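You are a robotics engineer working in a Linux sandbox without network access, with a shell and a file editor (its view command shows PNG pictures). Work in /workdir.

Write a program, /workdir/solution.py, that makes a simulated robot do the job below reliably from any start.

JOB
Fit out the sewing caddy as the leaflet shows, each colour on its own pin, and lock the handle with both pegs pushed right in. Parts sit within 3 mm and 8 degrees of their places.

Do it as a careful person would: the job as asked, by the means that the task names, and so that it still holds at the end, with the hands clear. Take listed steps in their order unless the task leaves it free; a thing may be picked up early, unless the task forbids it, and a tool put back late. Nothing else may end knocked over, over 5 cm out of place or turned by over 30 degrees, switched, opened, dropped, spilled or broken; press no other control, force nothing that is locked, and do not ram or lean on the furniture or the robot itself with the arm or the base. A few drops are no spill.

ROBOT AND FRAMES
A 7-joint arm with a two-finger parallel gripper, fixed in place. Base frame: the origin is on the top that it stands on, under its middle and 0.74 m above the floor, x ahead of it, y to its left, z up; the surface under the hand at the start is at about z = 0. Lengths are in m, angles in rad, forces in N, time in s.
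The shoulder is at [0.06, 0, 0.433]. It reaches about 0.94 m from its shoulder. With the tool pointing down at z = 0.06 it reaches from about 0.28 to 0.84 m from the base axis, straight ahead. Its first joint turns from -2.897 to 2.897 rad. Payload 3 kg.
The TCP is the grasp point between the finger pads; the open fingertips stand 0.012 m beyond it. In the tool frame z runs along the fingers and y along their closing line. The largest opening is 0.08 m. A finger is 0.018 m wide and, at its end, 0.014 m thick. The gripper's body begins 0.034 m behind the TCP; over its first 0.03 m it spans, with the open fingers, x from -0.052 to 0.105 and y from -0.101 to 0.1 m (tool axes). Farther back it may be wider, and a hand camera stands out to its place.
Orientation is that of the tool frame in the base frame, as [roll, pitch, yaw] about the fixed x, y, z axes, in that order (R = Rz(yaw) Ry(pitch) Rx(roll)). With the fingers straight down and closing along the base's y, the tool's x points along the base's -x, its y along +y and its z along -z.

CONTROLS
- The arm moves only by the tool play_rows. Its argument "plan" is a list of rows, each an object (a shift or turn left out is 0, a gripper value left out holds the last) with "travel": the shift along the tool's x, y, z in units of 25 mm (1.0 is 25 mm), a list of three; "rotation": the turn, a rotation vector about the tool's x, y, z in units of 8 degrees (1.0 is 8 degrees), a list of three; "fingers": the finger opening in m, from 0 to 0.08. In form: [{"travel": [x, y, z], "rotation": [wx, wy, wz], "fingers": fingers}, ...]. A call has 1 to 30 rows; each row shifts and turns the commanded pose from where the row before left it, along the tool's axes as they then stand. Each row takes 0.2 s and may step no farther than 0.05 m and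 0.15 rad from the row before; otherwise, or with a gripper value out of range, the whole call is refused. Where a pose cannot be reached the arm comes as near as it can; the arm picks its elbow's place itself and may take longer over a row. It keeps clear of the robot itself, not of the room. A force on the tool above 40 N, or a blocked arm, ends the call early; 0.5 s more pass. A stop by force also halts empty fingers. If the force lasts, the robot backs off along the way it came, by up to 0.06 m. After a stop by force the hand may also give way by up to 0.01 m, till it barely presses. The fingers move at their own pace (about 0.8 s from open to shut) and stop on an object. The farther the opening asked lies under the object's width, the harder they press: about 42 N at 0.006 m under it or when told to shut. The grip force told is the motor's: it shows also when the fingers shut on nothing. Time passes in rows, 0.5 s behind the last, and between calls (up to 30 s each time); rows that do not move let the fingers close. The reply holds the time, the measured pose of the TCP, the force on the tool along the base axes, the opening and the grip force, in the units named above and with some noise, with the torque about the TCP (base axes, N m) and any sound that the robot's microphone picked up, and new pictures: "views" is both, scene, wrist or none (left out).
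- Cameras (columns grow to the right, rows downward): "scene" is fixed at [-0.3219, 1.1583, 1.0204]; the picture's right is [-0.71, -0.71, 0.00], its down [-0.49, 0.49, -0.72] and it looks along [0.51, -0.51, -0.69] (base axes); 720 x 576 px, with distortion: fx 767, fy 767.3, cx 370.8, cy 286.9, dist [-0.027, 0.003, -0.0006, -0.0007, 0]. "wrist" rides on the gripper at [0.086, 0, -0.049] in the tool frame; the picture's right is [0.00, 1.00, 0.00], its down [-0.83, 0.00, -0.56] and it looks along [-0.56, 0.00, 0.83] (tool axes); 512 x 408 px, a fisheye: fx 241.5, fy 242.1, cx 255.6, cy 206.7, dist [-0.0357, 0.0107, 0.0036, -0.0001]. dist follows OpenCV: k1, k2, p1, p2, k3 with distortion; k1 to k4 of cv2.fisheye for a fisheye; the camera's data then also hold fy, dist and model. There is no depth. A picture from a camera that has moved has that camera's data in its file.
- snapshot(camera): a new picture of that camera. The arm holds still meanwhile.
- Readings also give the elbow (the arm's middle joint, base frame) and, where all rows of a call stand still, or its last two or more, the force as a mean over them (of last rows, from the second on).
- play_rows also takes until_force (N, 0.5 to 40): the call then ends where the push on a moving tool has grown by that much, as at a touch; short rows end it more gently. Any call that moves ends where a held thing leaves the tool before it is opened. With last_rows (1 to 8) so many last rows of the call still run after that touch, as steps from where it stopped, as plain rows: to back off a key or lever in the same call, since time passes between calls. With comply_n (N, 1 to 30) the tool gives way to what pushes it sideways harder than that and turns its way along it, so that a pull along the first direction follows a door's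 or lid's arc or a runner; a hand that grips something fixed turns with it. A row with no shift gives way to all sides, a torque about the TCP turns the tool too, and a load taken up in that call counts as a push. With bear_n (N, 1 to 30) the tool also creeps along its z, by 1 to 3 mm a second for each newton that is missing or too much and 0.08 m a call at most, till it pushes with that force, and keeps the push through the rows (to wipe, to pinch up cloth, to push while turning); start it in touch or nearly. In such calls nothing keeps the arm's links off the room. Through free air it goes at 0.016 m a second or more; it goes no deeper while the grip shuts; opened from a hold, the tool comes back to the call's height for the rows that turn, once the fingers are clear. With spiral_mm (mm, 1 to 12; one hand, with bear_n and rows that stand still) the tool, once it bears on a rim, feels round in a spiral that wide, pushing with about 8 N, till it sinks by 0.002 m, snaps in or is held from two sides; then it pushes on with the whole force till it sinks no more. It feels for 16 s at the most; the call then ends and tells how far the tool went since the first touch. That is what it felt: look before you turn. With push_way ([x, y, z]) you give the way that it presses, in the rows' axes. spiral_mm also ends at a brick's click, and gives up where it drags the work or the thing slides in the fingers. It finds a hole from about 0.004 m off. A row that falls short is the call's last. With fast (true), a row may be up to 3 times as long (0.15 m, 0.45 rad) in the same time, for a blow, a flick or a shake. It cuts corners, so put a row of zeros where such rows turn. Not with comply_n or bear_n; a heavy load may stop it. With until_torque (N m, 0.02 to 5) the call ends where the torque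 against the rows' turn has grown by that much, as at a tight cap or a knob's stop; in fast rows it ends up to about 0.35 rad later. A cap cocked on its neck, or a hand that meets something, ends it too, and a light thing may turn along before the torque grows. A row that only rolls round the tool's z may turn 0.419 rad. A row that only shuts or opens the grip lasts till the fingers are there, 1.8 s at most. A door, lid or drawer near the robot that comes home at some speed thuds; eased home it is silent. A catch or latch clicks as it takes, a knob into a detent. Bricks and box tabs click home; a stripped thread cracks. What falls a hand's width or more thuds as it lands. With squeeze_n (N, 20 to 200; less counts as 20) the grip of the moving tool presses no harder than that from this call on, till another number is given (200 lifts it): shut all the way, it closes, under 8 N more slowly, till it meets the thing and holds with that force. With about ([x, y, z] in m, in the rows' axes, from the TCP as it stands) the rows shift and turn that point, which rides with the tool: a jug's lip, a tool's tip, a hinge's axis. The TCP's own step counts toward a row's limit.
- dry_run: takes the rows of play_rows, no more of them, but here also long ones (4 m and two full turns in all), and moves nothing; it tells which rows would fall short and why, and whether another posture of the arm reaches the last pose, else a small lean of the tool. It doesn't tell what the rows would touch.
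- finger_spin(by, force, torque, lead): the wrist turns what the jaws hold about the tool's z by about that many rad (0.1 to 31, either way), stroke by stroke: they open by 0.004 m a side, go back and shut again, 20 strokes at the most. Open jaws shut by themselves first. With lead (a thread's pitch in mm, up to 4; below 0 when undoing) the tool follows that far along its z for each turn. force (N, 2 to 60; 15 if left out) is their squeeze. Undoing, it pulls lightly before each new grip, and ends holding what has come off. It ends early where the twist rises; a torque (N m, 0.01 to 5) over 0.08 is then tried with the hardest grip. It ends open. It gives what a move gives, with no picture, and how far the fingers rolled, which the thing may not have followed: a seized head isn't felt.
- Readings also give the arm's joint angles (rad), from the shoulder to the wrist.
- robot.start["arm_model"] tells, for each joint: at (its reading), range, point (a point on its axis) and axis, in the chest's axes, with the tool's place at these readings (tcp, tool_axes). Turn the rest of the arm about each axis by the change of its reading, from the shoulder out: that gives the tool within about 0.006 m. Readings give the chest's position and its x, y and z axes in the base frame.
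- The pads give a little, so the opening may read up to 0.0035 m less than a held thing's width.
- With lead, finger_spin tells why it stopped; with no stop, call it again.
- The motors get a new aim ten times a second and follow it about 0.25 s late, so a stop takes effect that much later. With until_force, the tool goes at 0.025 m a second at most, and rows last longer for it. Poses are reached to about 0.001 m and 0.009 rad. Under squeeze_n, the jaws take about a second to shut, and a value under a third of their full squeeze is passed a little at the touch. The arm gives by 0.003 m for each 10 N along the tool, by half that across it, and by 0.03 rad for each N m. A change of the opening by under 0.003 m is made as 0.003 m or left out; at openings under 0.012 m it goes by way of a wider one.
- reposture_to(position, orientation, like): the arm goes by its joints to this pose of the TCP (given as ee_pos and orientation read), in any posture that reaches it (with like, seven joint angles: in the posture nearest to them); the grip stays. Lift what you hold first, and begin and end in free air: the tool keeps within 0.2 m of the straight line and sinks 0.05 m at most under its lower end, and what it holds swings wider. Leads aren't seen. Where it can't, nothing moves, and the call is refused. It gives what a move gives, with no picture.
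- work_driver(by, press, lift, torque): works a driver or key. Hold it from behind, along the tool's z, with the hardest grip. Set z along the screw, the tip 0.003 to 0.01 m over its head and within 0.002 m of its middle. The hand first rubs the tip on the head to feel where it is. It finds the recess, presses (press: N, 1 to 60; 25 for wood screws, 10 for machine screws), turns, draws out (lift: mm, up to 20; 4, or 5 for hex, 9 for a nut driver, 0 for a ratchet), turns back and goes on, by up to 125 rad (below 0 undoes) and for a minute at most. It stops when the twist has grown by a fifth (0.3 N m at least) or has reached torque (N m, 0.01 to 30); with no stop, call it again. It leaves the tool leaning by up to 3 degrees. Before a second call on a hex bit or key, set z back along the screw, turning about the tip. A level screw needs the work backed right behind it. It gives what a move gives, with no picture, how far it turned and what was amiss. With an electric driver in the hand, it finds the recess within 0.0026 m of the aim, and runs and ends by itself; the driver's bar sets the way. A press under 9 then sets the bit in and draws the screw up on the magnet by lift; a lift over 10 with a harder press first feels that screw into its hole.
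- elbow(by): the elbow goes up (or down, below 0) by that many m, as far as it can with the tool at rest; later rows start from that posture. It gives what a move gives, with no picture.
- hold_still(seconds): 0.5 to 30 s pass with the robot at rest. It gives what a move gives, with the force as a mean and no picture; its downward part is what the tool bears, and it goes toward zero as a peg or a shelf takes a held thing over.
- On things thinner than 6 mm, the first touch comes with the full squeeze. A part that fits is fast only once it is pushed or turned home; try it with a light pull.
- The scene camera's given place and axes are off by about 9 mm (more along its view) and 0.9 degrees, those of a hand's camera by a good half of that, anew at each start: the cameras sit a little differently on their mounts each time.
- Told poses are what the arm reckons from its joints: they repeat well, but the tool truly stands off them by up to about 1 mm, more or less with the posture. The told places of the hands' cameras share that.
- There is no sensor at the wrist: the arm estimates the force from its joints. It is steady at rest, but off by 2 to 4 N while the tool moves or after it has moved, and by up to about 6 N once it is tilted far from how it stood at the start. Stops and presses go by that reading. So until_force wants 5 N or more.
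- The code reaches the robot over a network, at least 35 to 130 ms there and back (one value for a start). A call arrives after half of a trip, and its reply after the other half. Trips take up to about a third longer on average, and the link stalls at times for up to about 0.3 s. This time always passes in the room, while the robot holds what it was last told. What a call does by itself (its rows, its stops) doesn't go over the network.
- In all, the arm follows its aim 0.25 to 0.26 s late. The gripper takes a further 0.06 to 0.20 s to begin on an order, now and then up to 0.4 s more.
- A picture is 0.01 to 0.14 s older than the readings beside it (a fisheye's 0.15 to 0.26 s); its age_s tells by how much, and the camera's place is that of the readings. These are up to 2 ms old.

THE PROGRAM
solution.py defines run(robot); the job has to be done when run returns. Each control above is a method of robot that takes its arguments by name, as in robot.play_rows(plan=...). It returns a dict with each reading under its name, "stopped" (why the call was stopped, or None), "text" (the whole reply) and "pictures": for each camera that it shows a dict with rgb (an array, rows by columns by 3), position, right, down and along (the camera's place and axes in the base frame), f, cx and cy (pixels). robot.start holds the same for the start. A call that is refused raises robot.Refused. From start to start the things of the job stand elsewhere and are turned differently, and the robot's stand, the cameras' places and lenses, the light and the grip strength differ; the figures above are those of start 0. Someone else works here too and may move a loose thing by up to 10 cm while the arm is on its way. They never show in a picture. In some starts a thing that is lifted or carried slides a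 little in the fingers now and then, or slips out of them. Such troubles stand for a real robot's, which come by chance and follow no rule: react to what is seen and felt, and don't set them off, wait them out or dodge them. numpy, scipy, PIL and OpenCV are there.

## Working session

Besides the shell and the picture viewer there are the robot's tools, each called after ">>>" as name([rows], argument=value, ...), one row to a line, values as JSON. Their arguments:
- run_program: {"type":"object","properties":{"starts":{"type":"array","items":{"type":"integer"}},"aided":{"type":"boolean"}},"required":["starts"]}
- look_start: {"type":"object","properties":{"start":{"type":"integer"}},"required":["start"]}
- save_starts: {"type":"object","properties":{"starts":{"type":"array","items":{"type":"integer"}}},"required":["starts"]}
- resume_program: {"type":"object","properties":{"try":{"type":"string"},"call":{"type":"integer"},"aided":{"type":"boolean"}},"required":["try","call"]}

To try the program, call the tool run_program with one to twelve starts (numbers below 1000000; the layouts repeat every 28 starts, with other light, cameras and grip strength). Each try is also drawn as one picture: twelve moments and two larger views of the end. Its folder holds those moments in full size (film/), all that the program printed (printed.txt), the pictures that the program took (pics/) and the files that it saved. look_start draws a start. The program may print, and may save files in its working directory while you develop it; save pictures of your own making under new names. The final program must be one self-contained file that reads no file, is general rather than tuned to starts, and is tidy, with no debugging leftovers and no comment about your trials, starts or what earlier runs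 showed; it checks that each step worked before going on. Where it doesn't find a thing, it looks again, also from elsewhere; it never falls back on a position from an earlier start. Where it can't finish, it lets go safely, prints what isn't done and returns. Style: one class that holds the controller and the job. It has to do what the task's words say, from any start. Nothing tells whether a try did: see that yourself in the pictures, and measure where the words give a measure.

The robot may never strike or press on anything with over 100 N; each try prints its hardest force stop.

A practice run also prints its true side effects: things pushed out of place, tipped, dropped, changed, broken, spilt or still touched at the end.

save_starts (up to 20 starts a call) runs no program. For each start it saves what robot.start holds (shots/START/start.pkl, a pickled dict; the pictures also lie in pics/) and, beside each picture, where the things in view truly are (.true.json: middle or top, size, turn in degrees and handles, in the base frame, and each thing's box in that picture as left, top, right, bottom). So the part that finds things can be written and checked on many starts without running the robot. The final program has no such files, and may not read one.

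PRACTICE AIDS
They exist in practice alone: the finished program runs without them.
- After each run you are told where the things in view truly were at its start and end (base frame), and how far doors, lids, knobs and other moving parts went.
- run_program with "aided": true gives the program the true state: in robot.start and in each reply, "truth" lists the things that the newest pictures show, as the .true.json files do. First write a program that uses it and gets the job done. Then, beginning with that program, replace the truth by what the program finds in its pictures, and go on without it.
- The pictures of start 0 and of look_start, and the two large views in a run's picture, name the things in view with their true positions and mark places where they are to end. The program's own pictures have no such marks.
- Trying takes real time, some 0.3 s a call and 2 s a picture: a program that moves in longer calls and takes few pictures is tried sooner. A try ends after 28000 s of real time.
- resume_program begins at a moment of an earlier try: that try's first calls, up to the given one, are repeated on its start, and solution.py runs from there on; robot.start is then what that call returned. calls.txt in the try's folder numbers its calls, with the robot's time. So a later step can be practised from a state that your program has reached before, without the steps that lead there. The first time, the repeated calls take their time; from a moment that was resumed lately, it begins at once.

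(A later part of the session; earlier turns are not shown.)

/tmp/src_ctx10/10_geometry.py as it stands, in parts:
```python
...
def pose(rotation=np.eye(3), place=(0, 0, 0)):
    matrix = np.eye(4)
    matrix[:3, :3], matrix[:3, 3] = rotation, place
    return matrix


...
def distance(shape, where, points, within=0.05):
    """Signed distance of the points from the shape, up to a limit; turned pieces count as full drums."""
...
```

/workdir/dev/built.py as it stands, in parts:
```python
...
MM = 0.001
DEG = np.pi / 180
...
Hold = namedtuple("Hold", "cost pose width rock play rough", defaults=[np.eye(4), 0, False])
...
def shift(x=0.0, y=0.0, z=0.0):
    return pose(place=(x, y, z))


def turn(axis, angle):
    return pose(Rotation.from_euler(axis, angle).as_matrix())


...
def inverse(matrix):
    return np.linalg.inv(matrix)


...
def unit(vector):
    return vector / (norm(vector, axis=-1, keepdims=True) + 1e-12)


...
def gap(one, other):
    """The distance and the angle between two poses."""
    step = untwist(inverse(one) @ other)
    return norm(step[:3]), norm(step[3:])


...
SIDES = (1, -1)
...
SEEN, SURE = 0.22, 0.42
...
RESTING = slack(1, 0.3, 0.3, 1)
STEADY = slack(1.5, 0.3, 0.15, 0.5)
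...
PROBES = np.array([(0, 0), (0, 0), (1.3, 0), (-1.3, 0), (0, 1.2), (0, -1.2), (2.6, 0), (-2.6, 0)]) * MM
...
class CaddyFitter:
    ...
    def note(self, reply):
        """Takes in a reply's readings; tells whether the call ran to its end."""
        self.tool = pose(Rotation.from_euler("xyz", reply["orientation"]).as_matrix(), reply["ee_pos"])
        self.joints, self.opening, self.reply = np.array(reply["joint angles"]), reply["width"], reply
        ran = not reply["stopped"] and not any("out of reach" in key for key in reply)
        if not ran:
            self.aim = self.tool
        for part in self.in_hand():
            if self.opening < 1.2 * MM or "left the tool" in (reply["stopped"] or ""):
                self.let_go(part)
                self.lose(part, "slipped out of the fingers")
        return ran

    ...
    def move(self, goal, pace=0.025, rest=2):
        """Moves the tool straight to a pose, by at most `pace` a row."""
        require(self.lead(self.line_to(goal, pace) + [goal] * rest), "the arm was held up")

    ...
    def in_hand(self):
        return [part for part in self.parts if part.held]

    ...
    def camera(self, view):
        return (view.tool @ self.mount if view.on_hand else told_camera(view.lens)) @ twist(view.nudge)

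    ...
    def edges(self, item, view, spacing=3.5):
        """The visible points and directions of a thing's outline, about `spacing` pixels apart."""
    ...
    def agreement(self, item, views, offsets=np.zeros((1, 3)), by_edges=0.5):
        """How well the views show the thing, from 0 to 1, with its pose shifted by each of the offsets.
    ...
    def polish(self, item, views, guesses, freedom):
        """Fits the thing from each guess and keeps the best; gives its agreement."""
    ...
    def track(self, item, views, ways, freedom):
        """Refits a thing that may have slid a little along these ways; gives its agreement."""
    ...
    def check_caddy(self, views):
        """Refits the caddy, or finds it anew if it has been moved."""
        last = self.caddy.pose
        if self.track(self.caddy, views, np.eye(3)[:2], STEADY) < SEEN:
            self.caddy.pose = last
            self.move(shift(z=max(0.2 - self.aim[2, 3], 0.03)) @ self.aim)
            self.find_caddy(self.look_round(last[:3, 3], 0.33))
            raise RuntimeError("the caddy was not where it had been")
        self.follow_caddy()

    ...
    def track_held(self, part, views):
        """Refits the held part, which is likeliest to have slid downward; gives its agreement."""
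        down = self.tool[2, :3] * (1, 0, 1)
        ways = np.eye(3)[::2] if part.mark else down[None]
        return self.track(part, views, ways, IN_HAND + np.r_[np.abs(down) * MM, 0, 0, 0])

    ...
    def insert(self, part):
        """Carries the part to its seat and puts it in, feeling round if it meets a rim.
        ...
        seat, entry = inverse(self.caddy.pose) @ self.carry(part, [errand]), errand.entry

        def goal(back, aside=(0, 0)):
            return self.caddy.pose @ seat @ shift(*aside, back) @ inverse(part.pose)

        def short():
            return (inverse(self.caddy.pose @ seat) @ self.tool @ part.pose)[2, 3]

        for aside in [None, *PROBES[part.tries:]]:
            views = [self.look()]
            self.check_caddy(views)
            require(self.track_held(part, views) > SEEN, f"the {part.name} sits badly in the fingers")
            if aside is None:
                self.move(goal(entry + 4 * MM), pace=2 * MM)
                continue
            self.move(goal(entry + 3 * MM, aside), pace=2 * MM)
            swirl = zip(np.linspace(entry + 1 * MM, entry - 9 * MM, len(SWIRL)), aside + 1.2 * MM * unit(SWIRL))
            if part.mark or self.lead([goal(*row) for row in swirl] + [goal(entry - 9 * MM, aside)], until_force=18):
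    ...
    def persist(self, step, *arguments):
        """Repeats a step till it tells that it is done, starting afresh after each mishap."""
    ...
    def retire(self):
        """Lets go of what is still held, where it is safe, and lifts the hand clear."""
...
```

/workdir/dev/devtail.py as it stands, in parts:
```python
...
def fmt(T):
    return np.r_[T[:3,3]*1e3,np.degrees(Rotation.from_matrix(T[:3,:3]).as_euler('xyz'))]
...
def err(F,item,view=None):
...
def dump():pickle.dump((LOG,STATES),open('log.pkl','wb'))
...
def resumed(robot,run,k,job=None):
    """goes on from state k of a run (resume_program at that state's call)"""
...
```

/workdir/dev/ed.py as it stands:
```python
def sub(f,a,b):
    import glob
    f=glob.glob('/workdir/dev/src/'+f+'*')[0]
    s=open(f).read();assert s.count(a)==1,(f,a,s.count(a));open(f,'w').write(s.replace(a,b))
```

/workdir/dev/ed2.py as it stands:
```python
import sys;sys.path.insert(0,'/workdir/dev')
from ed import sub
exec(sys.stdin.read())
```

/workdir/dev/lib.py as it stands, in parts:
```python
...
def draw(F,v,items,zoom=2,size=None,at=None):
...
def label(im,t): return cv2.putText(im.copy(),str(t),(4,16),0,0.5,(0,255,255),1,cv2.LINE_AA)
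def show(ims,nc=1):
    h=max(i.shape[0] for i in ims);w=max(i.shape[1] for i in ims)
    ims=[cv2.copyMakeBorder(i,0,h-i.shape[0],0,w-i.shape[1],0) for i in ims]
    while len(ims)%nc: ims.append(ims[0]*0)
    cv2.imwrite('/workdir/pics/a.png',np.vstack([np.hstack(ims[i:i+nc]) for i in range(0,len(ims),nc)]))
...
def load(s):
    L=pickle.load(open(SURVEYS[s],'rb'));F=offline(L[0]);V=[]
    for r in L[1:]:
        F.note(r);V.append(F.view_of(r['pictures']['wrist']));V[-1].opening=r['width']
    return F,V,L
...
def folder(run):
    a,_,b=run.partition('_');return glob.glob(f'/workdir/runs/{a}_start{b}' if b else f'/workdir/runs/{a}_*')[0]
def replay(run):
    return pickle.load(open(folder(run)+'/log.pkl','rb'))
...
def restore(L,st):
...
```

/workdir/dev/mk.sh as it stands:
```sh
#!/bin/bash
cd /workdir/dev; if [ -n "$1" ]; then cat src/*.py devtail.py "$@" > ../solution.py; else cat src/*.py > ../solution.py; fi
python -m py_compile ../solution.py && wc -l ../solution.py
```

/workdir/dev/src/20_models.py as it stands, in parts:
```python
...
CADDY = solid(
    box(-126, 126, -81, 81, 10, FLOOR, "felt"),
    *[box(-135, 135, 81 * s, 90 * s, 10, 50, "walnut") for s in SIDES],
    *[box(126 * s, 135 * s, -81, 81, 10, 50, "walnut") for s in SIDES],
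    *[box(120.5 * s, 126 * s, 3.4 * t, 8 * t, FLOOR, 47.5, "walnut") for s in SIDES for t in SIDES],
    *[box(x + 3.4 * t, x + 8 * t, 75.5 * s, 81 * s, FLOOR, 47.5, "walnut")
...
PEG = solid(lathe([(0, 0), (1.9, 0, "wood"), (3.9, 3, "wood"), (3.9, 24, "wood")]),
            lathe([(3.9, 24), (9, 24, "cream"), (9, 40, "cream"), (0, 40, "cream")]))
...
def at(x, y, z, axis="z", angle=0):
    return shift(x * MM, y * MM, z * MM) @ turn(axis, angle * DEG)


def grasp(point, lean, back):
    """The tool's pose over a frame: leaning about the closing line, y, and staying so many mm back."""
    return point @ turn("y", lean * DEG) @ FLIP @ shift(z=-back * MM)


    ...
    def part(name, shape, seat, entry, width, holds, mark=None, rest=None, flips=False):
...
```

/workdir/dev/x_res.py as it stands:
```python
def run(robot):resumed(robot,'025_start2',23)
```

```bash
cd /workdir/dev; python ed2.py <<'E'
sub('20_','''    for skew, sweep, s, (back, aside) in''','''    holds += [Hold(7, grasp(at(0, 0, 33), 90 * s, 11.5), 18 * MM, rough=True) for s in SIDES]
    for skew, sweep, s, (back, aside) in''')
E
awk '/== peg/{f=1} f' ../runs/031_start281/trace.txt | cut -c1-130 | grep -v "found s\|^  search\|^== \|width" | head -75; grep -h "track caddy  0.[012]" ../runs/031_*/trace.txt ../runs/029_*/trace.txt | cut -c1-22 | sort | uniq -c
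```

```text
      peg 0.55 err[-405.6  137.8   -9.8] tilt 92/9
  plan peg cpu 5 cost 7.6 hold [  7.   0.  39. 180.  80.   0.] pick cost 6.1 tilt 12 errand 0.0
  plan peg cpu 6 cost 7.6 hold [  7.   0.  39. 180.  80.   0.] pick cost 6.1 tilt 12 errand 0.0
  take peg #417 t1040 s172
    track peg  0.58 err[-405.8  138.    -9.9] tilt 92/9 s173
  insert peg #425 t1077 s174
    track caddy  0.43 err[-0.1  0.9 -0.4] tilt 0/0 dyaw -0.0 s175
    track peg held 0.50 err[-374.1  -28.5   28. ] tilt 92/9 s176
    track caddy  0.34 err[-0.3  0.8 -0.4] tilt 0/0 dyaw -0.0 s177
    track peg held 0.48 err[-366.9  -27.8   27.4] tilt 91/9 s178
    release #433 t1095 off [ 0.4 11.4  0.2] F [-5.9, -0.2, 2.3]
    track caddy  0.40 err[ 0.1  0.8 -0.4] tilt 0/0 dyaw -0.0 s179
    seat peg 0.54 [ 0.2 12.1  0.9] err[-351.   -27.    26.5] tilt 91/9 s180
  -> False cpu 32
  press peg #440 t1113 s182
    track caddy  0.40 err[-0.7  0.1 -0.4] tilt 0/0 dyaw -0.3 s183
    seat peg 0.60 [ 0.1 -1.1  1.5] err[-337.6  -26.7   26.8] tilt 91/9 s184
  -> True cpu 5
      peg 0.59 err[-0.7  0.5 -0.8] tilt 93/9
  plan peg cpu 5 cost 9.6 hold [ -7.   0.  39. 180. -80.   0.] pick cost 6.7 tilt 13 errand 0.0
  plan peg cpu 5 cost 9.6 hold [ -7.   0.  39. 180. -80.   0.] pick cost 6.7 tilt 13 errand 0.0
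  take peg #471 t1190 s188
    track peg  0.46 err[-1.3  0.5 -0.7] tilt 93/9 s189
  insert peg #480 t1225 s190
    track caddy  0.36 err[-1.1  1.  -0.4] tilt 0/0 dyaw 0.0 s191
    track peg held 0.21 err[-0.7  1.7 -0.6] tilt 90/42 s192
    FAIL the peg sits badly in the fingers
  recover #484 t1232
  set_down peg #484 t1232 s193
    track peg held 0.15 err[ 1.   1.4 -0.1] tilt 88/12 s194
    release #490 t1256 off [ 106.8 -463.3  121. ] F [1.2, 0.4, 5.2]
      peg 0.60 err[ 0.6  1.9 -0.1] tilt 92/20
  plan peg cpu 3 cost 3.1 hold [  8.   0.  38. 180.  90.   0.] pick cost 1.0 tilt 2 errand 0.0
  take peg #507 t1296 s198
    track peg  0.58 err[ 0.3  1.8 -0.2] tilt 92/20 s199
  insert peg #515 t1318 s200
    track caddy  0.19 err[-0.5  2.4 -0.5] tilt 0/0 dyaw -0.7 s201
    caddy err[ 0.1  0.8 -1.1] tilt 0/0 dyaw 0.0 s202
  recover #532 t1356
  set_down peg #532 t1356 s203
    track peg held 0.45 err[0.1 1.7 0.4] tilt 92/20 s204
      #537 play_rows stopped in row 10: the force on the tool changed by as much as was ask  F [2.1, -0.9, 0.5]
    release #537 t1380 off [  86.8 -464.1   61.1] F [2.1, -0.9, 0.5]
      peg 0.60 err[-0.   1.4 -0.7] tilt 92/9
  plan peg cpu 3 cost 3.6 hold [  8.   0.  38. 180.  90.   0.] pick cost 1.0 tilt 2 errand 0.0
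  take peg #554 t1418 s208
    track peg  0.57 err[-0.1  1.1 -0.8] tilt 92/9 s209
  insert peg #562 t1440 s210
    track caddy  0.17 err[ 0.3  0.1 -0.7] tilt 0/0 dyaw -0.1 s211
    caddy err[ 0.2  0.8 -1.3] tilt 0/0 dyaw 0.0 s212
  recover #579 t1478
  set_down peg #579 t1478 s213
    track peg held 0.46 err[-0.   0.5  0.3] tilt 91/9 s214
      #584 play_rows stopped in row 10: the force on the tool changed by as much as was ask  F [1.3, -0.7, 0.4]
    release #584 t1499 off [  80.6 -436.3   29.1] F [1.3, -0.7, 0.4]
      peg 0.60 err[-0.1  0.5 -0.7] tilt 92/9
  plan peg cpu 4 cost 4.7 hold [  8.   0.  41. 180.  90.   0.] pick cost 1.3 tilt 2 errand 0.0
  take peg #602 t1536 s218
    track peg  0.57 err[ 0.3  1.  -0.7] tilt 92/9 s219
  insert peg #610 t1561 s220
    track caddy  0.17 err[ 0.3 -0.  -1. ] tilt 0/0 dyaw -0.0 s221
    caddy err[ 0.2  0.8 -1.1] tilt 0/0 dyaw 0.0 s222
  recover #627 t1597
  set_down peg #627 t1597 s223
    track peg held 0.46 err[ 0.3  0.5 -0.4] tilt 91/9 s224
    release #632 t1623 off [  68.5 -444.   121.1] F [0.1, -1.9, 2.4]
      peg 0.59 err[ 0.7  1.7 -0.6] tilt 92/9
  plan peg cpu 4 cost 4.5 hold [  8.   0.  38. 180.  90.   0.] pick cost 1.1 tilt 2 errand 0.0
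  take peg #649 t1660 s228
    track peg  0.60 err[ 0.4  1.6 -0.7] tilt 92/9 s229
  insert peg #657 t1682 s230
    track caddy  0.22 err[ 0.3  0.2 -0.6] tilt 0/0 dyaw -0.1 s231
    caddy err[ 0.   0.2 -1.1] tilt 0/0 dyaw 0.0 s232
  recover #674 t1726
  set_down peg #674 t1726 s233
      1     track caddy  0.11 
      1     track caddy  0.12 
      1     track caddy  0.14 
      2     track caddy  0.17 
      2     track caddy  0.19 
      1     track caddy  0.20 
      1     track caddy  0.22 
      1     track caddy  0.25 
      3     track caddy  0.26 
      4     track caddy  0.27 
      3     track caddy  0.28 
      3     track caddy  0.29 
```

```bash
cd /workdir/dev; cat > t104.py <<'E'
from lib import *
ims=[]
for run,k in eval(sys.argv[1]):
    L,S=replay(run);F,V,(p,)=restore(L,S[k])
    print(run,k,p.name,['%.2f'%F.agreement(p,V,by_edges=b)[0] for b in (0,.5,1)],len(F.edges(p,V[0])[0]),fmt(inverse(F.caddy.pose)@F.tool).round())
    ims.append(label(draw(F,V[0],[F.caddy]+F.in_hand(),1.2),'%s %d'%(run,k)))
show(ims,3)
E
grep -n "track caddy  0.[01]\|track caddy  0.2[0-2]" ../runs/031_*/trace.txt ../runs/029_*/trace.txt | sed 's/.*runs.//; s/.trace.txt//' | cut -c1-120;  python t104.py "[('031_281',192),('031_281',201),('031_281',211),('031_289',211),('031_281',175),('031_281',191)]"
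```

```text
031_start281:306:    track caddy  0.19 err[-0.5  2.4 -0.5] tilt 0/0 dyaw -0.7 s201
031_start281:322:    track caddy  0.17 err[ 0.3  0.1 -0.7] tilt 0/0 dyaw -0.1 s211
031_start281:338:    track caddy  0.17 err[ 0.3 -0.  -1. ] tilt 0/0 dyaw -0.0 s221
031_start281:353:    track caddy  0.22 err[ 0.3  0.2 -0.6] tilt 0/0 dyaw -0.1 s231
031_start281:369:    track caddy  0.20 err[ 0.1  0.1 -0.7] tilt 0/0 dyaw -0.0 s241
031_start289:322:    track caddy  0.12 err[ 0.5 -1.6  0.1] tilt 0/0 dyaw 0.1 s211
031_start293:292:    track caddy  0.14 err[-0.3  0.4 -0.3] tilt 0/0 dyaw -0.4 s193
029_start232:376:    track caddy  0.19 err[ 0.7 -0.1  0.4] tilt 0/0 dyaw 0.1 s240
029_start232:392:    track caddy  0.11 err[ 0.4  0.  -0.2] tilt 0/0 dyaw 0.1 s250
031_281 192 peg ['0.12', '0.21', '0.36'] 55 [203.   2.  42. 150.   9.  -6.]
031_281 201 caddy ['0.10', '0.19', '0.35'] 194 [ 201.   -3.   43.  150.   -0. -179.]
031_281 211 caddy ['0.05', '0.17', '0.59'] 185 [201.  -3.  42. 150.   0. 180.]
031_289 211 caddy ['0.07', '0.12', '0.18'] 250 [-203.    4.   45.  150.    0.    0.]
031_281 175 caddy ['0.32', '0.43', '0.57'] 175 [-201.   -5.   43. -150.   -9.   -5.]
031_281 191 caddy ['0.31', '0.36', '0.41'] 128 [203.   2.  42. 150.   9.  -6.]
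```

View /workdir/pics/a.png

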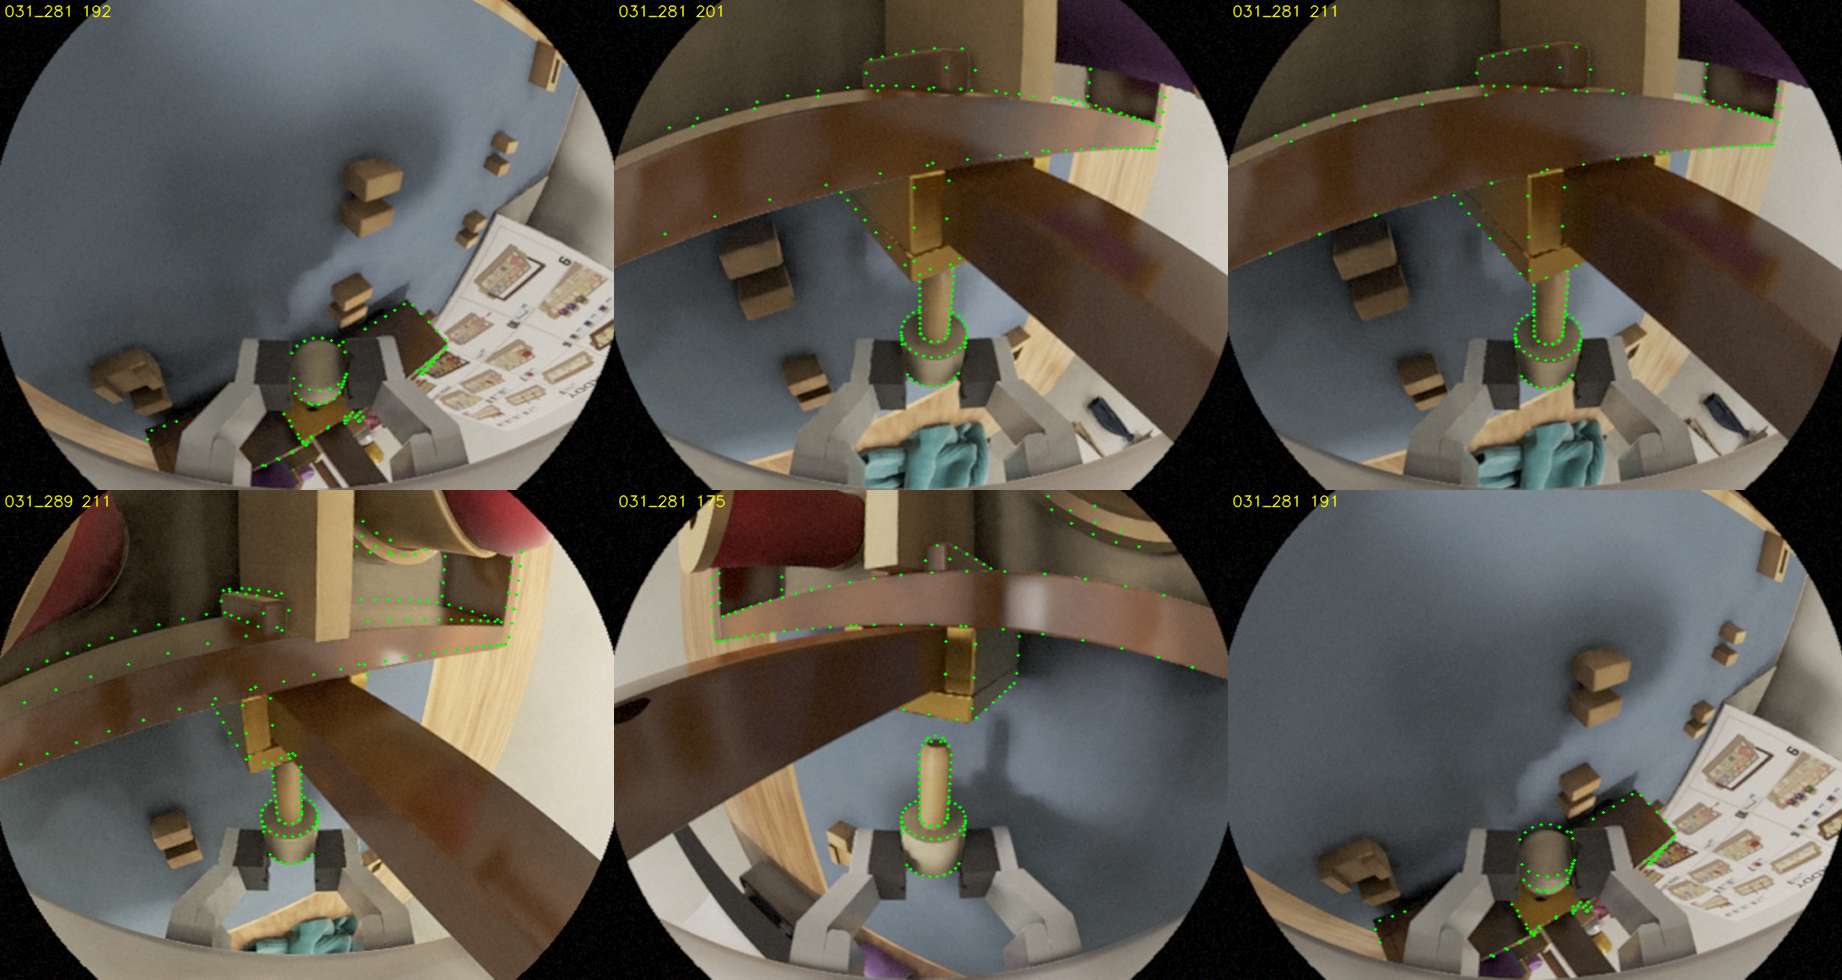

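```bash
cd /workdir/dev; cat > t105.py <<'E'
from lib import *
rng=np.random.default_rng(0);R=[]
for f in sorted(glob.glob('/workdir/runs/031_start*/log.pkl'))[int(sys.argv[1])::2]:
    run='031_'+f.split('start')[1].split('/')[0];L,S=replay(run)
    for k,st in enumerate(S):
        if st['tag']!='track':continue
        i=st['items'][0];held=st['things'][i]['held']
        peg=any(t.get('held') for t in st['things'][-2:])
        if not(i==4 or held) or (not peg and rng.random()<.6):continue
        F,V,(p,)=restore(L,st);a=[F.agreement(p,V,by_edges=b)[0] for b in (0,1)];P=p.pose
        if held:
            c=shift(*(rng.choice([-1,1])*.018*unit(rng.normal(size=3)*(1,0,1))))@turn('y',rng.choice([-1,1])*25*DEG);p.pose=c@P;F.track_held(p,V)
        else:
            p.pose=shift(*.03*turn('z',rng.uniform(0,6.3))[:3,0])@P@turn('z',rng.normal()*5*DEG);F.track(p,V,np.eye(3)[:2],STEADY)
        b=[F.agreement(p,V,by_edges=b)[0] for b in (0,1)]
        R.append((run,k,p.name,peg,*a,*b,gap(p.pose,P)[0]*1e3))
    pickle.dump(R,open('/tmp/sc%s.pkl'%sys.argv[1],'wb'))
E
export OMP_NUM_THREADS=1; (timeout 560 python t105.py 0 > /tmp/o0 2>&1 & timeout 560 python t105.py 1 > /tmp/o1 2>&1; wait); cat /tmp/o0 /tmp/o1 | tail; cat > t106.py <<'E'
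import pickle,numpy as np
np.set_printoptions(precision=2,suppress=True,linewidth=200)
R=pickle.load(open('/tmp/sc0.pkl','rb'))+pickle.load(open('/tmp/sc1.pkl','rb'))
for nm,sel in (('caddy',lambda r:r[2]=='caddy' and not r[3]),('caddy/peg',lambda r:r[2]=='caddy' and r[3]),('held',lambda r:r[2] not in('caddy','peg')),('peg',lambda r:r[2]=='peg')):
    A=np.array([r[4:] for r in R if sel(r)]);W=A[A[:,4]>4]
    for b in (.5,.8,1):print(nm,len(A),len(W),'b',b,'true',np.percentile(A[:,0]**(1-b)*A[:,1]**b,[0,5,25,50]),'wrong',np.percentile(W[:,2]**(1-b)*W[:,3]**b,[50,75,95,100]))
E
python t106.py
```

```text
caddy 171 171 b 0.5 true [0.29 0.4  0.44 0.47] wrong [0.19 0.23 0.29 0.32]
caddy 171 171 b 0.8 true [0.33 0.44 0.5  0.52] wrong [0.15 0.19 0.24 0.28]
caddy 171 171 b 1 true [0.33 0.47 0.53 0.56] wrong [0.13 0.16 0.21 0.28]
caddy/peg 35 35 b 0.5 true [0.12 0.16 0.27 0.44] wrong [0.14 0.19 0.25 0.37]
caddy/peg 35 35 b 0.8 true [0.15 0.29 0.41 0.5 ] wrong [0.13 0.17 0.27 0.34]
caddy/peg 35 35 b 1 true [0.18 0.4  0.52 0.55] wrong [0.11 0.17 0.27 0.36]
held 98 91 b 0.5 true [0.23 0.36 0.49 0.58] wrong [0.34 0.4  0.49 0.63]
held 98 91 b 0.8 true [0.31 0.4  0.46 0.55] wrong [0.29 0.34 0.43 0.56]
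held 98 91 b 1 true [0.3  0.36 0.46 0.54] wrong [0.26 0.32 0.41 0.52]
peg 41 41 b 0.5 true [0.15 0.23 0.4  0.44] wrong [0.33 0.36 0.4  0.5 ]
peg 41 41 b 0.8 true [0.27 0.33 0.46 0.49] wrong [0.31 0.35 0.38 0.49]
peg 41 41 b 1 true [0.36 0.4  0.5  0.52] wrong [0.3  0.34 0.39 0.48]
```

```bash
cd /workdir/dev; python ed2.py <<'E'
sub('42_','''    def track(self, item, views, ways, freedom):
        """Refits a thing that may have slid a little along these ways; gives its agreement."""''','''    def track(self, item, views, ways, freedom, by_edges=0.8):
        """Refits a thing that may have slid a little along these ways; gives its agreement."""''')
sub('42_','''        if gap(slid, stayed)[0] > 2.5 * MM:
            if (better := self.polish(item, views, [slid], np.maximum(freedom, RESTING))) > 1.12 * score:
                return better
        item.pose = stayed
        return score
''','''        if gap(slid, stayed)[0] > (1 if item is self.caddy else 2.5) * MM:
            if self.polish(item, views, [slid], np.maximum(freedom, RESTING)) < 1.12 * score:
                item.pose = stayed
        return self.agreement(item, views, by_edges=by_edges)[0]
''')
sub('45_','np.eye(3)[:2], STEADY) < SEEN:','np.eye(3)[:2], STEADY) < 1.2 * SEEN:')
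sub('60_','np.eye(3)[:2], RESTING) < SEEN:','np.eye(3)[:2], RESTING, by_edges=0.5) < SEEN:')
E
cat > /tmp/t.py <<'E'
import sys;sys.path.insert(0,'/workdir/dev')
from lib import *
for run,k in [('031_281',201),('031_281',211),('031_289',211),('031_293',193),('029_232',240),('029_232',250)]:
    L,S=replay(run);F,V,(p,)=restore(L,S[k]);P=p.pose
    for i in range(2):
        s=F.track(p,V,np.eye(3)[:2],STEADY);print(run,k,'%.2f'%s,err(F,p,V),'moved %.1f'%(gap(P,p.pose)[0]*1e3))
E
python /tmp/t.py
```

```text
031_281 201 0.33 err[-0.24  1.55 -0.33] tilt 0/0 dyaw -0.6 moved 1.0
031_281 201 0.42 err[ 0.15  0.31 -0.31] tilt 0/0 dyaw -0.2 moved 2.3
031_281 211 0.36 err[ 0.31  0.05 -0.49] tilt 0/0 dyaw -0.1 moved 0.2
031_281 211 0.36 err[ 0.29  0.05 -0.36] tilt 0/0 dyaw -0.1 moved 0.4
031_289 211 0.27 err[-1.05 -0.84  0.15] tilt 0/0 dyaw -0.6 moved 1.7
031_289 211 0.33 err[-0.12 -0.26  0.15] tilt 0/0 dyaw -0.3 moved 1.5
031_293 193 0.30 err[-0.31  0.43 -0.28] tilt 0/0 dyaw -0.4 moved 0.0
031_293 193 0.30 err[-0.3   0.43 -0.29] tilt 0/0 dyaw -0.4 moved 0.0
029_232 240 0.37 err[ 0.71 -0.06  0.41] tilt 0/0 dyaw 0.1 moved 0.0
029_232 240 0.37 err[ 0.71 -0.07  0.41] tilt 0/0 dyaw 0.1 moved 0.0
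029_232 250 0.29 err[ 0.41  4.72 -0.07] tilt 1/0 dyaw -0.0 moved 4.4
029_232 250 0.30 err[ 0.41  4.76 -0.02] tilt 1/0 dyaw -0.0 moved 4.3
```

```bash
cd /workdir/dev; cat > /tmp/t.py <<'E'
import sys;sys.path.insert(0,'/workdir/dev')
from lib import *
R=pickle.load(open('/tmp/sc0.pkl','rb'))+pickle.load(open('/tmp/sc1.pkl','rb'));out=[];last=None
for r in R:
    if r[2]!='caddy':continue
    if r[0]!=last:L,S=replay(r[0]);last=r[0]
    st=S[r[1]];n=st['views'][0][0];q=L[n][2];T=pose(Rotation.from_euler('xyz',q['orientation']).as_matrix(),q['ee_pos'])@st['mount']
    out.append((distance(CADDY,st['things'][4]['pose'],T[None,:3,3],.3)[0]*1e3,r[4]**.2*r[5]**.8,r[3]))
out.sort();print(np.array(out[:44]).T.round(2))
E
python /tmp/t.py; grep -n "^def distance" -A22 src/10_geometry.py
```

```text
[[26.27 26.37 26.53 26.68 27.14 27.86 28.45 29.27 30.98 34.89 35.24 36.49 37.06 39.09 39.72 40.73 41.31 41.71 41.75 41.97 42.37 42.96 43.1  44.36 45.73 46.76 48.7  49.05 50.22 50.59 50.7  51.22
  51.29 52.23 53.88 54.02 55.34 55.67 56.14 58.4  61.47 61.66 67.81 68.06]
 [ 0.36  0.39  0.35  0.41  0.41  0.28  0.4   0.47  0.48  0.51  0.55  0.58  0.3   0.52  0.5   0.44  0.5   0.51  0.15  0.42  0.49  0.51  0.51  0.43  0.55  0.44  0.5   0.44  0.55  0.59  0.49  0.51
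   0.49  0.59  0.5   0.46  0.5   0.51  0.43  0.54  0.57  0.47  0.48  0.46]
 [ 1.    1.    1.    1.    1.    1.    1.    1.    1.    1.    1.    1.    1.    1.    1.    1.    1.    1.    1.    1.    1.    1.    1.    0.    1.    0.    1.    0.    1.    1.    1.    1.
   1.    1.    0.    0.    1.    1.    0.    1.    0.    0.    0.    0.  ]]
139:def distance(shape, where, points, within=0.05):
140-    """Signed distance of the points from the shape, up to a limit; turned pieces count as full drums."""
141-    flat, middle = points.reshape(-1, 3), apply(where, shape.middle)
142-    least = np.full(len(flat), within)
143-    near = np.flatnonzero(np.einsum("ni,ni->n", flat - middle, flat - middle) < (shape.radius + within) ** 2)
144-    x, y, z = apply(inverse(where), flat[near]).T
145-    offsets = [[np.abs(v - (low + high) / 2) - (high - low) / 2 for v, (low, high) in zip((x, y, z), corners.T)]
146-               for corners in shape.boxes]
147-    offsets += [[np.hypot(x - x0, y - y0) - r, np.abs(z - (z0 + z1) / 2) - (z1 - z0) / 2]
148-                for x0, y0, r, z0, z1 in shape.drums]
149-    least[near] = np.min([norm(np.maximum(d, 0), axis=0) + np.minimum(np.max(d, 0), 0) for d in offsets], 0)
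150-    return np.minimum(least, within).reshape(points.shape[:-1])
151-
152-
153-def spread(length, spacing):
154-    count = max(1, int(round(length / spacing)))
155-    return (np.arange(count)[:, None] + 0.5) / count
156-
157-
158-def skin(shape, spacing):
159-    """Points all over the shape's faces, edges included."""
160-    patches = []
161-    for corners in shape.boxes:
```

```bash
cd /workdir/dev; python ed2.py <<'E'
sub('45_','''        """Refits the caddy, or finds it anew if it has been moved."""
        last = self.caddy.pose
        if self.track(''','''        """Refits the caddy, or finds it anew if it has been moved. Views from very near are left out."""
        last = self.caddy.pose
        views = [view for view in views if distance(CADDY, last, self.camera(view)[None, :3, 3]) > 42 * MM]
        if views and self.track(''')
sub('60_','''        for aside in [None, *PROBES[part.tries:]]:
''','''        if part.shape is PEG:
            self.move(shift(z=35 * MM) @ self.aim)
        for aside in [None, *PROBES[part.tries:]]:
''')
E
awk '/== peg/{f=1} f' ../runs/031_start280/trace.txt | cut -c1-140 | grep -v "found s\|^  search\|^== \|width" | head -50; grep -c . ../runs/031_*/trace.txt; grep -h "does not\|LOSE\|FAIL\|REFUSED\|out of reach" ../runs/031_*/trace.txt | grep -v "no way to grasp" | cut -c1-110
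```

```text
      peg 0.59 err[  21.1 -415.9   -4.1] tilt 92/17
  plan peg cpu 3 cost 3.8 hold [  7.   0.  39. 180.  80.   0.] pick cost 2.3 tilt 12 errand 0.0
  take peg #417 t1036 s172
    track peg  0.61 err[  20.9 -416.2   -4.2] tilt 92/17 s173
  insert peg #426 t1064 s174
    track caddy  0.43 err[-0.6 -0.1 -0.6] tilt 0/0 dyaw -0.1 s175
    track peg held 0.46 err[  43.5 -403.7   23.4] tilt 91/17 s176
    track caddy  0.44 err[-0.4 -0.  -0.5] tilt 0/0 dyaw -0.0 s177
    track peg held 0.46 err[  43.3 -395.7   23. ] tilt 91/17 s178
    release #436 t1088 off [0.  9.  0.3] F [1.1, -9.2, 0.6]
    track caddy  0.44 err[-0.6  0.4 -0.5] tilt 0/0 dyaw -0.1 s179
    seat peg 0.54 [0.5 9.1 0.9] err[  43.6 -377.7   22.9] tilt 91/17 s180
  -> False cpu 19
  press peg #443 t1103 s182
    track caddy  0.46 err[-0.4  0.4 -0.5] tilt 0/0 dyaw -0.1 s183
    seat peg 0.58 [ 0.3 -0.4  2.5] err[  43.2 -367.2   22.5] tilt 92/17 s184
  -> True cpu 6
      peg 0.56 err[-1.6 -0.5 -0.6] tilt 103/17
  plan peg cpu 5 None
  plan peg cpu 6 cost 15.0 hold [  0.  -8.  20. -90. -12.   0.] pick cost 2.9 tilt 13 errand 7.0
  take peg #473 t1168 s188
    track peg  0.15 err[-56.1 -37.5   3.5] tilt 103/174 s189
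    LOSE peg is not where it had been #478 t1208 s190
  recover #478 t1208
      peg 0.54 err[-1.3 -0.8 -0.6] tilt 93/174
  plan peg cpu 7 None
  plan peg cpu 8 cost 13.5 hold [  7.   0.  10.  -0.  80. 180.] pick cost 1.3 tilt 7 errand 7.0
  take peg #493 t1240 s194
    track peg  0.55 err[-1.1 -0.7 -0.6] tilt 93/174 s195
  set_down peg #501 t1291 s196
    track peg held 0.25 err[-0.   1.1  0.2] tilt 90/173 s197
      #507 play_rows stopped in row 11: the force on the tool changed by as much as was ask  F [-1.1, 1.3, 1.5]
    release #507 t1306 off [  81.8 -419.6   60.1] F [-1.1, 1.3, 1.5]
  -> False cpu 46
      peg 0.61 err[0.2 0.1 0.2] tilt 93/171
  plan peg cpu 4 cost 4.2 hold [  9.   0.  42. 180.  80.   0.] pick cost 1.2 tilt 13 errand 0.0
  take peg #523 t1344 s201
    track peg  0.61 err[0.2 0.2 0.1] tilt 93/171 s202
  insert peg #532 t1372 s203
      #534 reposture_to the held thing left the tool; the commanded pose is now the measured o  F [-1.4, 0.9, 0.0]
    LOSE peg slipped out of the fingers #534 t1380 s204
  recover #534 t1380
      peg 0.52 err[-1.5 -0.4 -0.8] tilt 91/79
  plan peg cpu 4 None
  plan peg cpu 5 cost 20.0 hold [  0.  -8.  20. -90.   0.   0.] pick cost 1.3 tilt 1 errand 15.0
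  take peg #548 t1407 s208
    track peg  0.62 err[-0.5 -0.  -0.8] tilt 91/79 s209
  set_down peg #556 t1457 s210
      #557 play_rows stopped in row 4: the held thing left the tool; the commanded pose is   F [-0.4, 1.3, -1.6]
    LOSE peg slipped out of the fingers #557 t1460 s211
../runs/031_start280/trace.txt:369
../runs/031_start281/trace.txt:418
../runs/031_start282/trace.txt:333
../runs/031_start283/trace.txt:361
../runs/031_start287/trace.txt:393
../runs/031_start289/trace.txt:399
../runs/031_start293/trace.txt:341
../runs/031_start297/trace.txt:339
    LOSE peg is not where it had been #478 t1208 s190
    LOSE peg slipped out of the fingers #534 t1380 s204
    LOSE peg slipped out of the fingers #557 t1460 s211
    FAIL the peg sits badly in the fingers
    LOSE red reel is not where it had been #139 t373 s43
    LOSE blue reel slipped out of the fingers #243 t631 s90
    LOSE purple reel is not where it had been #236 t607 s93
    LOSE blue reel slipped out of the fingers #228 t597 s83
      REFUSED reposture_to it found no way there; nothing moved
    LOSE peg slipped out of the fingers #456 t1144 s181
    LOSE peg slipped out of the fingers #612 t1550 s221
      REFUSED reposture_to it found no way there; nothing moved
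      #186 play_rows  ['out of reach, approached as far as the arm can'] F [0.4, 1.7, 0.3]
      REFUSED reposture_to it found no way there; nothing moved
```

```bash
cd /workdir/dev; cat > mkres.py <<'E'
"""mkres.py "[(run,state,partIdx or None)...]": builds a solution that resumes whichever of these it is started at"""
from lib import *
T={}
for run,k,*part in eval(sys.argv[1]):
    L,S=replay(run);c=S[k]['call'];r=L[c][2];name=os.path.basename(folder(run))
    T[(round(r['ee_pos'][0],3),round(r['ee_pos'][1],3),round(r['ee_pos'][2],3))]=(name,k,part[0] if part else None)
    print(name,'call',c,S[k]['tag'],S[k]['items'],[l for l in open(folder(run)+'/calls.txt')][c-1:c+1][-1][:60].strip())
open('x_res.py','w').write('''CASES=%r
def run(robot):
    name,k,part=CASES[min(CASES,key=lambda key:norm(np.subtract(key,robot.start['ee_pos'])))]
    def one(F):
        p=F.parts[part];p.sure=False
        try:F.persist(F.install,p)
        except RuntimeError as e:print('gave up',e)
        F.retire();print(p.name,'fitted',p.fitted is not None)
    resumed(robot,name,k,one if part is not None else None)
'''%T)
os.system('./mk.sh x_res.py')
E
python mkres.py "[('030_242',12,0),('030_243',12,0),('030_253',8,0),('030_252',12,13),('029_230',7,0),('031_287',198),('031_289',222)]"; sed -n 1,30p ../runs/029_start230/trace.txt | tail -14 | cut -c1-120; head -5 ../runs/031_start287/calls.txt
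```

```text
1846 ../solution.py
030_start242 call 96 drop [6] 97 226.8 s play_rows
030_start243 call 93 drop [6] 94 219.5 s play_rows
030_start253 call 71 drop [6] 72 166.0 s play_rows
030_start252 call 96 drop [19] 97 212.4 s play_rows
029_start230 call 47 install [6] 48 124.9 s play_rows
031_start287 call 492 install [20] 493 1237.1 s play_rows
031_start289 call 612 install [21] 613 1555.0 s reposture_to
      peg 0.43 err[-355.4   58.8  -13.5] tilt 99/4
      peg 0.39 err[-0.6  0.3  0.2] tilt 95/4
== long divider #36 t67 s2
  plan long divider cpu 2 cost 3.3 hold [ 22.   0.  35. 180.   0.   0.] pick cost 2.9 tilt 7 errand 0.0
  take long divider #36 t67 s3
    track long divider  0.59 err[ 0.2  0.2 -0. ] tilt 1/0 dyaw -0.1 s4
    width 5.5 force 25.4
  insert long divider #44 t114 s5
      #45 play_rows stopped in row 3: the held thing left the tool; the commanded pose is   F [0.2, 1.5, -0.1]
    LOSE long divider slipped out of the fingers #45 t120 s6
  recover #45 t120
== long divider #47 t124 s7
  search long divider #47 t124 s8
    found s9 cpu 4
1 5.8 s reposture_to
2 7.1 s play_rows
3 8.2 s play_rows
4 12.6 s reposture_to
5 13.8 s play_rows
```

>>> resume_program(try="030_start242", call=96, aided=true)

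```text
start 242: the program ran to its end; ended at 364 s after 43 calls; force stops 0; side effects: none; picture: runs/032_start242/film.png
truly, at the start (base frame, m): sewing caddy middle [0.542, -0.188, 0.038], turned -81.0 degrees; long divider middle [0.5, -0.383, 0.027], turned 180.0 degrees; cross divider middle [0.775, -0.323, 0.027], turned -90.0 degrees; cross divider middle [0.715, -0.323, 0.027], turned -90.0 degrees; red cotton reel middle [0.225, -0.313, 0.035], turned 180.0 degrees; orange cotton reel middle [0.277, -0.119, 0.035], turned -51.0 degrees; yellow cotton reel middle [0.21, -0.401, 0.035], turned -119.0 degrees; green cotton reel middle [0.329, -0.271, 0.035], turned -26.0 degrees; blue cotton reel middle [0.225, -0.238, 0.035], turned 180.0 degrees; purple cotton reel middle [0.287, -0.201, 0.035], turned -78.0 degrees; wound bobbin middle [0.143, -0.225, 0.015], turned 98.0 degrees; pincushion middle [0.185, -0.163, 0.038], turned 180.0 degrees; needle case middle [0.16, -0.378, 0.046], turned 180.0 degrees; steel thimble middle [0.159, -0.331, 0.021], turned -165.0 degrees; carrying handle middle [0.838, -0.278, 0.072], turned -90.0 degrees; locking peg middle [0.721, -0.164, 0.026], turned 0.0 degrees
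truly, at the end (base frame, m): sewing caddy middle [0.542, -0.188, 0.038], turned -81.0 degrees; long divider middle [0.542, -0.188, 0.043], turned 99.0 degrees; cross divider middle [0.775, -0.323, 0.027], turned -90.0 degrees; cross divider middle [0.676, -0.276, 0.012], turned -80.0 degrees; red cotton reel middle [0.225, -0.313, 0.035], turned 180.0 degrees; orange cotton reel middle [0.277, -0.119, 0.035], turned -51.0 degrees; yellow cotton reel middle [0.21, -0.401, 0.035], turned -119.0 degrees; green cotton reel middle [0.329, -0.271, 0.035], turned -26.0 degrees; blue cotton reel middle [0.225, -0.238, 0.035], turned 180.0 degrees; purple cotton reel middle [0.287, -0.201, 0.035], turned -78.0 degrees; pincushion middle [0.185, -0.163, 0.038], turned 180.0 degrees; carrying handle middle [0.812, -0.267, 0.072], turned -90.0 degrees; locking peg middle [0.722, -0.164, 0.026], turned 0.0 degrees; locking peg middle [0.385, -0.085, 0.009], turned -161.0 degrees; caddy board middle [0.5, -0.368, 0.012], turned 180.0 degrees; caddy leaflet middle [0.5, -0.527, 0.142], turned 180.0 degrees
long divider fitted True
```

>>> resume_program(try="030_start243", call=93, aided=true)

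```text
start 243: the program ran to its end; ended at 487 s after 91 calls; force stops 0; side effects: none; picture: runs/033_start243/film.png
truly, at the start (base frame, m): sewing caddy middle [0.299, 0.512, 0.042], turned 82.0 degrees; long divider middle [0.433, 0.5, 0.027], turned -90.0 degrees; cross divider middle [0.373, 0.775, 0.027], turned 0.0 degrees; cross divider middle [0.373, 0.715, 0.027], turned 0.0 degrees; red cotton reel middle [0.359, 0.252, 0.035], turned -133.0 degrees; orange cotton reel middle [0.24, 0.316, 0.035], turned -106.0 degrees; yellow cotton reel middle [0.412, 0.241, 0.035], turned -161.0 degrees; green cotton reel middle [0.372, 0.31, 0.035], turned -84.0 degrees; blue cotton reel middle [0.288, 0.225, 0.035], turned -90.0 degrees; purple cotton reel middle [0.448, 0.343, 0.035], turned 6.0 degrees; wound bobbin middle [0.267, 0.149, 0.015], turned 114.0 degrees; pincushion middle [0.213, 0.185, 0.038], turned -90.0 degrees; needle case middle [0.341, 0.179, 0.046], turned -97.0 degrees; steel thimble middle [0.362, 0.117, 0.01], turned -180.0 degrees; carrying handle middle [0.328, 0.838, 0.072], turned 0.0 degrees; locking peg middle [0.159, 0.733, 0.013], turned -172.0 degrees
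truly, at the end (base frame, m): sewing caddy middle [0.299, 0.512, 0.042], turned 82.0 degrees; long divider middle [0.299, 0.513, 0.047], turned 82.0 degrees; cross divider middle [0.373, 0.775, 0.027], turned 0.0 degrees; cross divider middle [0.373, 0.715, 0.027], turned 0.0 degrees; red cotton reel middle [0.359, 0.252, 0.035], turned -133.0 degrees; orange cotton reel middle [0.24, 0.316, 0.035], turned -106.0 degrees; yellow cotton reel middle [0.412, 0.241, 0.035], turned -161.0 degrees; green cotton reel middle [0.372, 0.31, 0.035], turned -84.0 degrees; blue cotton reel middle [0.288, 0.225, 0.035], turned -90.0 degrees; purple cotton reel middle [0.448, 0.343, 0.035], turned 6.0 degrees; wound bobbin middle [0.267, 0.149, 0.015], turned 114.0 degrees; pincushion middle [0.213, 0.185, 0.038], turned -90.0 degrees; needle case middle [0.341, 0.179, 0.046], turned -97.0 degrees; steel thimble middle [0.362, 0.117, 0.01], turned -180.0 degrees; carrying handle middle [0.314, 0.874, 0.027], turned -6.0 degrees; locking peg middle [0.159, 0.734, 0.013], turned -172.0 degrees
Trying again: the long divider did not come between the fingers.
long divider fitted True
```

>>> resume_program(try="030_start253", call=71, aided=true)

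```text
start 253: the program ran to its end; ended at 283 s after 40 calls; force stops 0; side effects: none; picture: runs/034_start253/film.png
truly, at the start (base frame, m): sewing caddy middle [0.543, -0.232, 0.042], turned 1.0 degrees; long divider middle [0.5, -0.383, 0.027], turned 180.0 degrees; cross divider middle [0.775, -0.323, 0.027], turned -90.0 degrees; cross divider middle [0.715, -0.323, 0.027], turned -90.0 degrees; red cotton reel middle [0.238, -0.288, 0.035], turned -116.0 degrees; orange cotton reel middle [0.304, -0.247, 0.035], turned 30.0 degrees; yellow cotton reel middle [0.225, -0.388, 0.035], turned 180.0 degrees; green cotton reel middle [0.337, -0.13, 0.035], turned -171.0 degrees; blue cotton reel middle [0.225, -0.238, 0.035], turned 180.0 degrees; purple cotton reel middle [0.29, -0.388, 0.035], turned 180.0 degrees; wound bobbin middle [0.241, -0.344, 0.015], turned -84.0 degrees; pincushion middle [0.185, -0.163, 0.038], turned 180.0 degrees; needle case middle [0.176, -0.346, 0.046], turned -92.0 degrees; steel thimble middle [0.181, -0.235, 0.021], turned -174.0 degrees; carrying handle middle [0.838, -0.278, 0.072], turned -90.0 degrees; locking peg middle [0.735, -0.207, 0.018], turned 21.0 degrees
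truly, at the end (base frame, m): sewing caddy middle [0.543, -0.232, 0.042], turned 1.0 degrees; long divider middle [0.544, -0.233, 0.047], turned -179.0 degrees; cross divider middle [0.775, -0.323, 0.027], turned -90.0 degrees; cross divider middle [0.715, -0.323, 0.027], turned -90.0 degrees; red cotton reel middle [0.238, -0.288, 0.035], turned -116.0 degrees; orange cotton reel middle [0.304, -0.247, 0.035], turned 30.0 degrees; yellow cotton reel middle [0.225, -0.388, 0.035], turned 180.0 degrees; green cotton reel middle [0.337, -0.13, 0.035], turned -171.0 degrees; blue cotton reel middle [0.225, -0.238, 0.035], turned 180.0 degrees; purple cotton reel middle [0.29, -0.388, 0.035], turned 180.0 degrees; wound bobbin middle [0.241, -0.344, 0.015], turned -84.0 degrees; pincushion middle [0.185, -0.163, 0.038], turned 180.0 degrees; needle case middle [0.176, -0.346, 0.046], turned -92.0 degrees; steel thimble middle [0.181, -0.235, 0.021], turned -174.0 degrees; carrying handle middle [0.741, -0.28, 0.072], turned -90.0 degrees; locking peg middle [0.735, -0.207, 0.018], turned 21.0 degrees
long divider fitted True
```

>>> resume_program(try="030_start252", call=96, aided=true)

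```text
start 252: the program ran to its end; ended at 750 s after 206 calls; force stops 0; side effects: none; picture: runs/035_start252/film.png
truly, at the start (base frame, m): sewing caddy middle [0.278, 0.5, 0.042], turned -90.0 degrees; long divider middle [0.433, 0.5, 0.027], turned -90.0 degrees; cross divider middle [0.373, 0.775, 0.027], turned 0.0 degrees; cross divider middle [0.373, 0.715, 0.027], turned 0.0 degrees; red cotton reel middle [0.363, 0.225, 0.035], turned -90.0 degrees; orange cotton reel middle [0.325, 0.317, 0.035], turned 68.0 degrees; yellow cotton reel middle [0.427, 0.252, 0.035], turned 149.0 degrees; green cotton reel middle [0.174, 0.278, 0.035], turned 88.0 degrees; blue cotton reel middle [0.303, 0.227, 0.035], turned 52.0 degrees; purple cotton reel middle [0.414, 0.344, 0.035], turned -16.0 degrees; wound bobbin middle [0.293, 0.16, 0.015], turned -90.0 degrees; pincushion middle [0.213, 0.185, 0.038], turned -90.0 degrees; needle case middle [0.428, 0.16, 0.046], turned -90.0 degrees; steel thimble middle [0.358, 0.16, 0.021], turned -90.0 degrees; carrying handle middle [0.328, 0.838, 0.072], turned 0.0 degrees; locking peg middle [0.233, 0.721, 0.022], turned 34.0 degrees
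truly, at the end (base frame, m): sewing caddy middle [0.238, 0.5, 0.042], turned -90.0 degrees; long divider middle [0.402, 0.501, 0.012], turned -90.0 degrees; cross divider middle [0.373, 0.775, 0.027], turned 0.0 degrees; cross divider middle [0.373, 0.716, 0.027], turned 0.0 degrees; red cotton reel middle [0.363, 0.225, 0.035], turned -90.0 degrees; orange cotton reel middle [0.325, 0.317, 0.035], turned 68.0 degrees; yellow cotton reel middle [0.427, 0.252, 0.035], turned 149.0 degrees; green cotton reel middle [0.174, 0.278, 0.035], turned 88.0 degrees; blue cotton reel middle [0.303, 0.227, 0.035], turned 52.0 degrees; purple cotton reel middle [0.414, 0.344, 0.035], turned -16.0 degrees; wound bobbin middle [0.293, 0.16, 0.015], turned -90.0 degrees; pincushion middle [0.213, 0.185, 0.038], turned -90.0 degrees; needle case middle [0.428, 0.16, 0.046], turned -90.0 degrees; steel thimble middle [0.358, 0.16, 0.021], turned -90.0 degrees; carrying handle middle [0.414, 0.42, 0.024], turned -90.0 degrees; locking peg middle [0.233, 0.721, 0.022], turned 34.0 degrees
Trying again: there is no way to grasp the handle.
Trying again: there is no way to grasp the handle.
Trying again: there is no way to grasp the handle.
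Trying again: there is no way to grasp the handle.
gave up no attempt is left
handle fitted False
```

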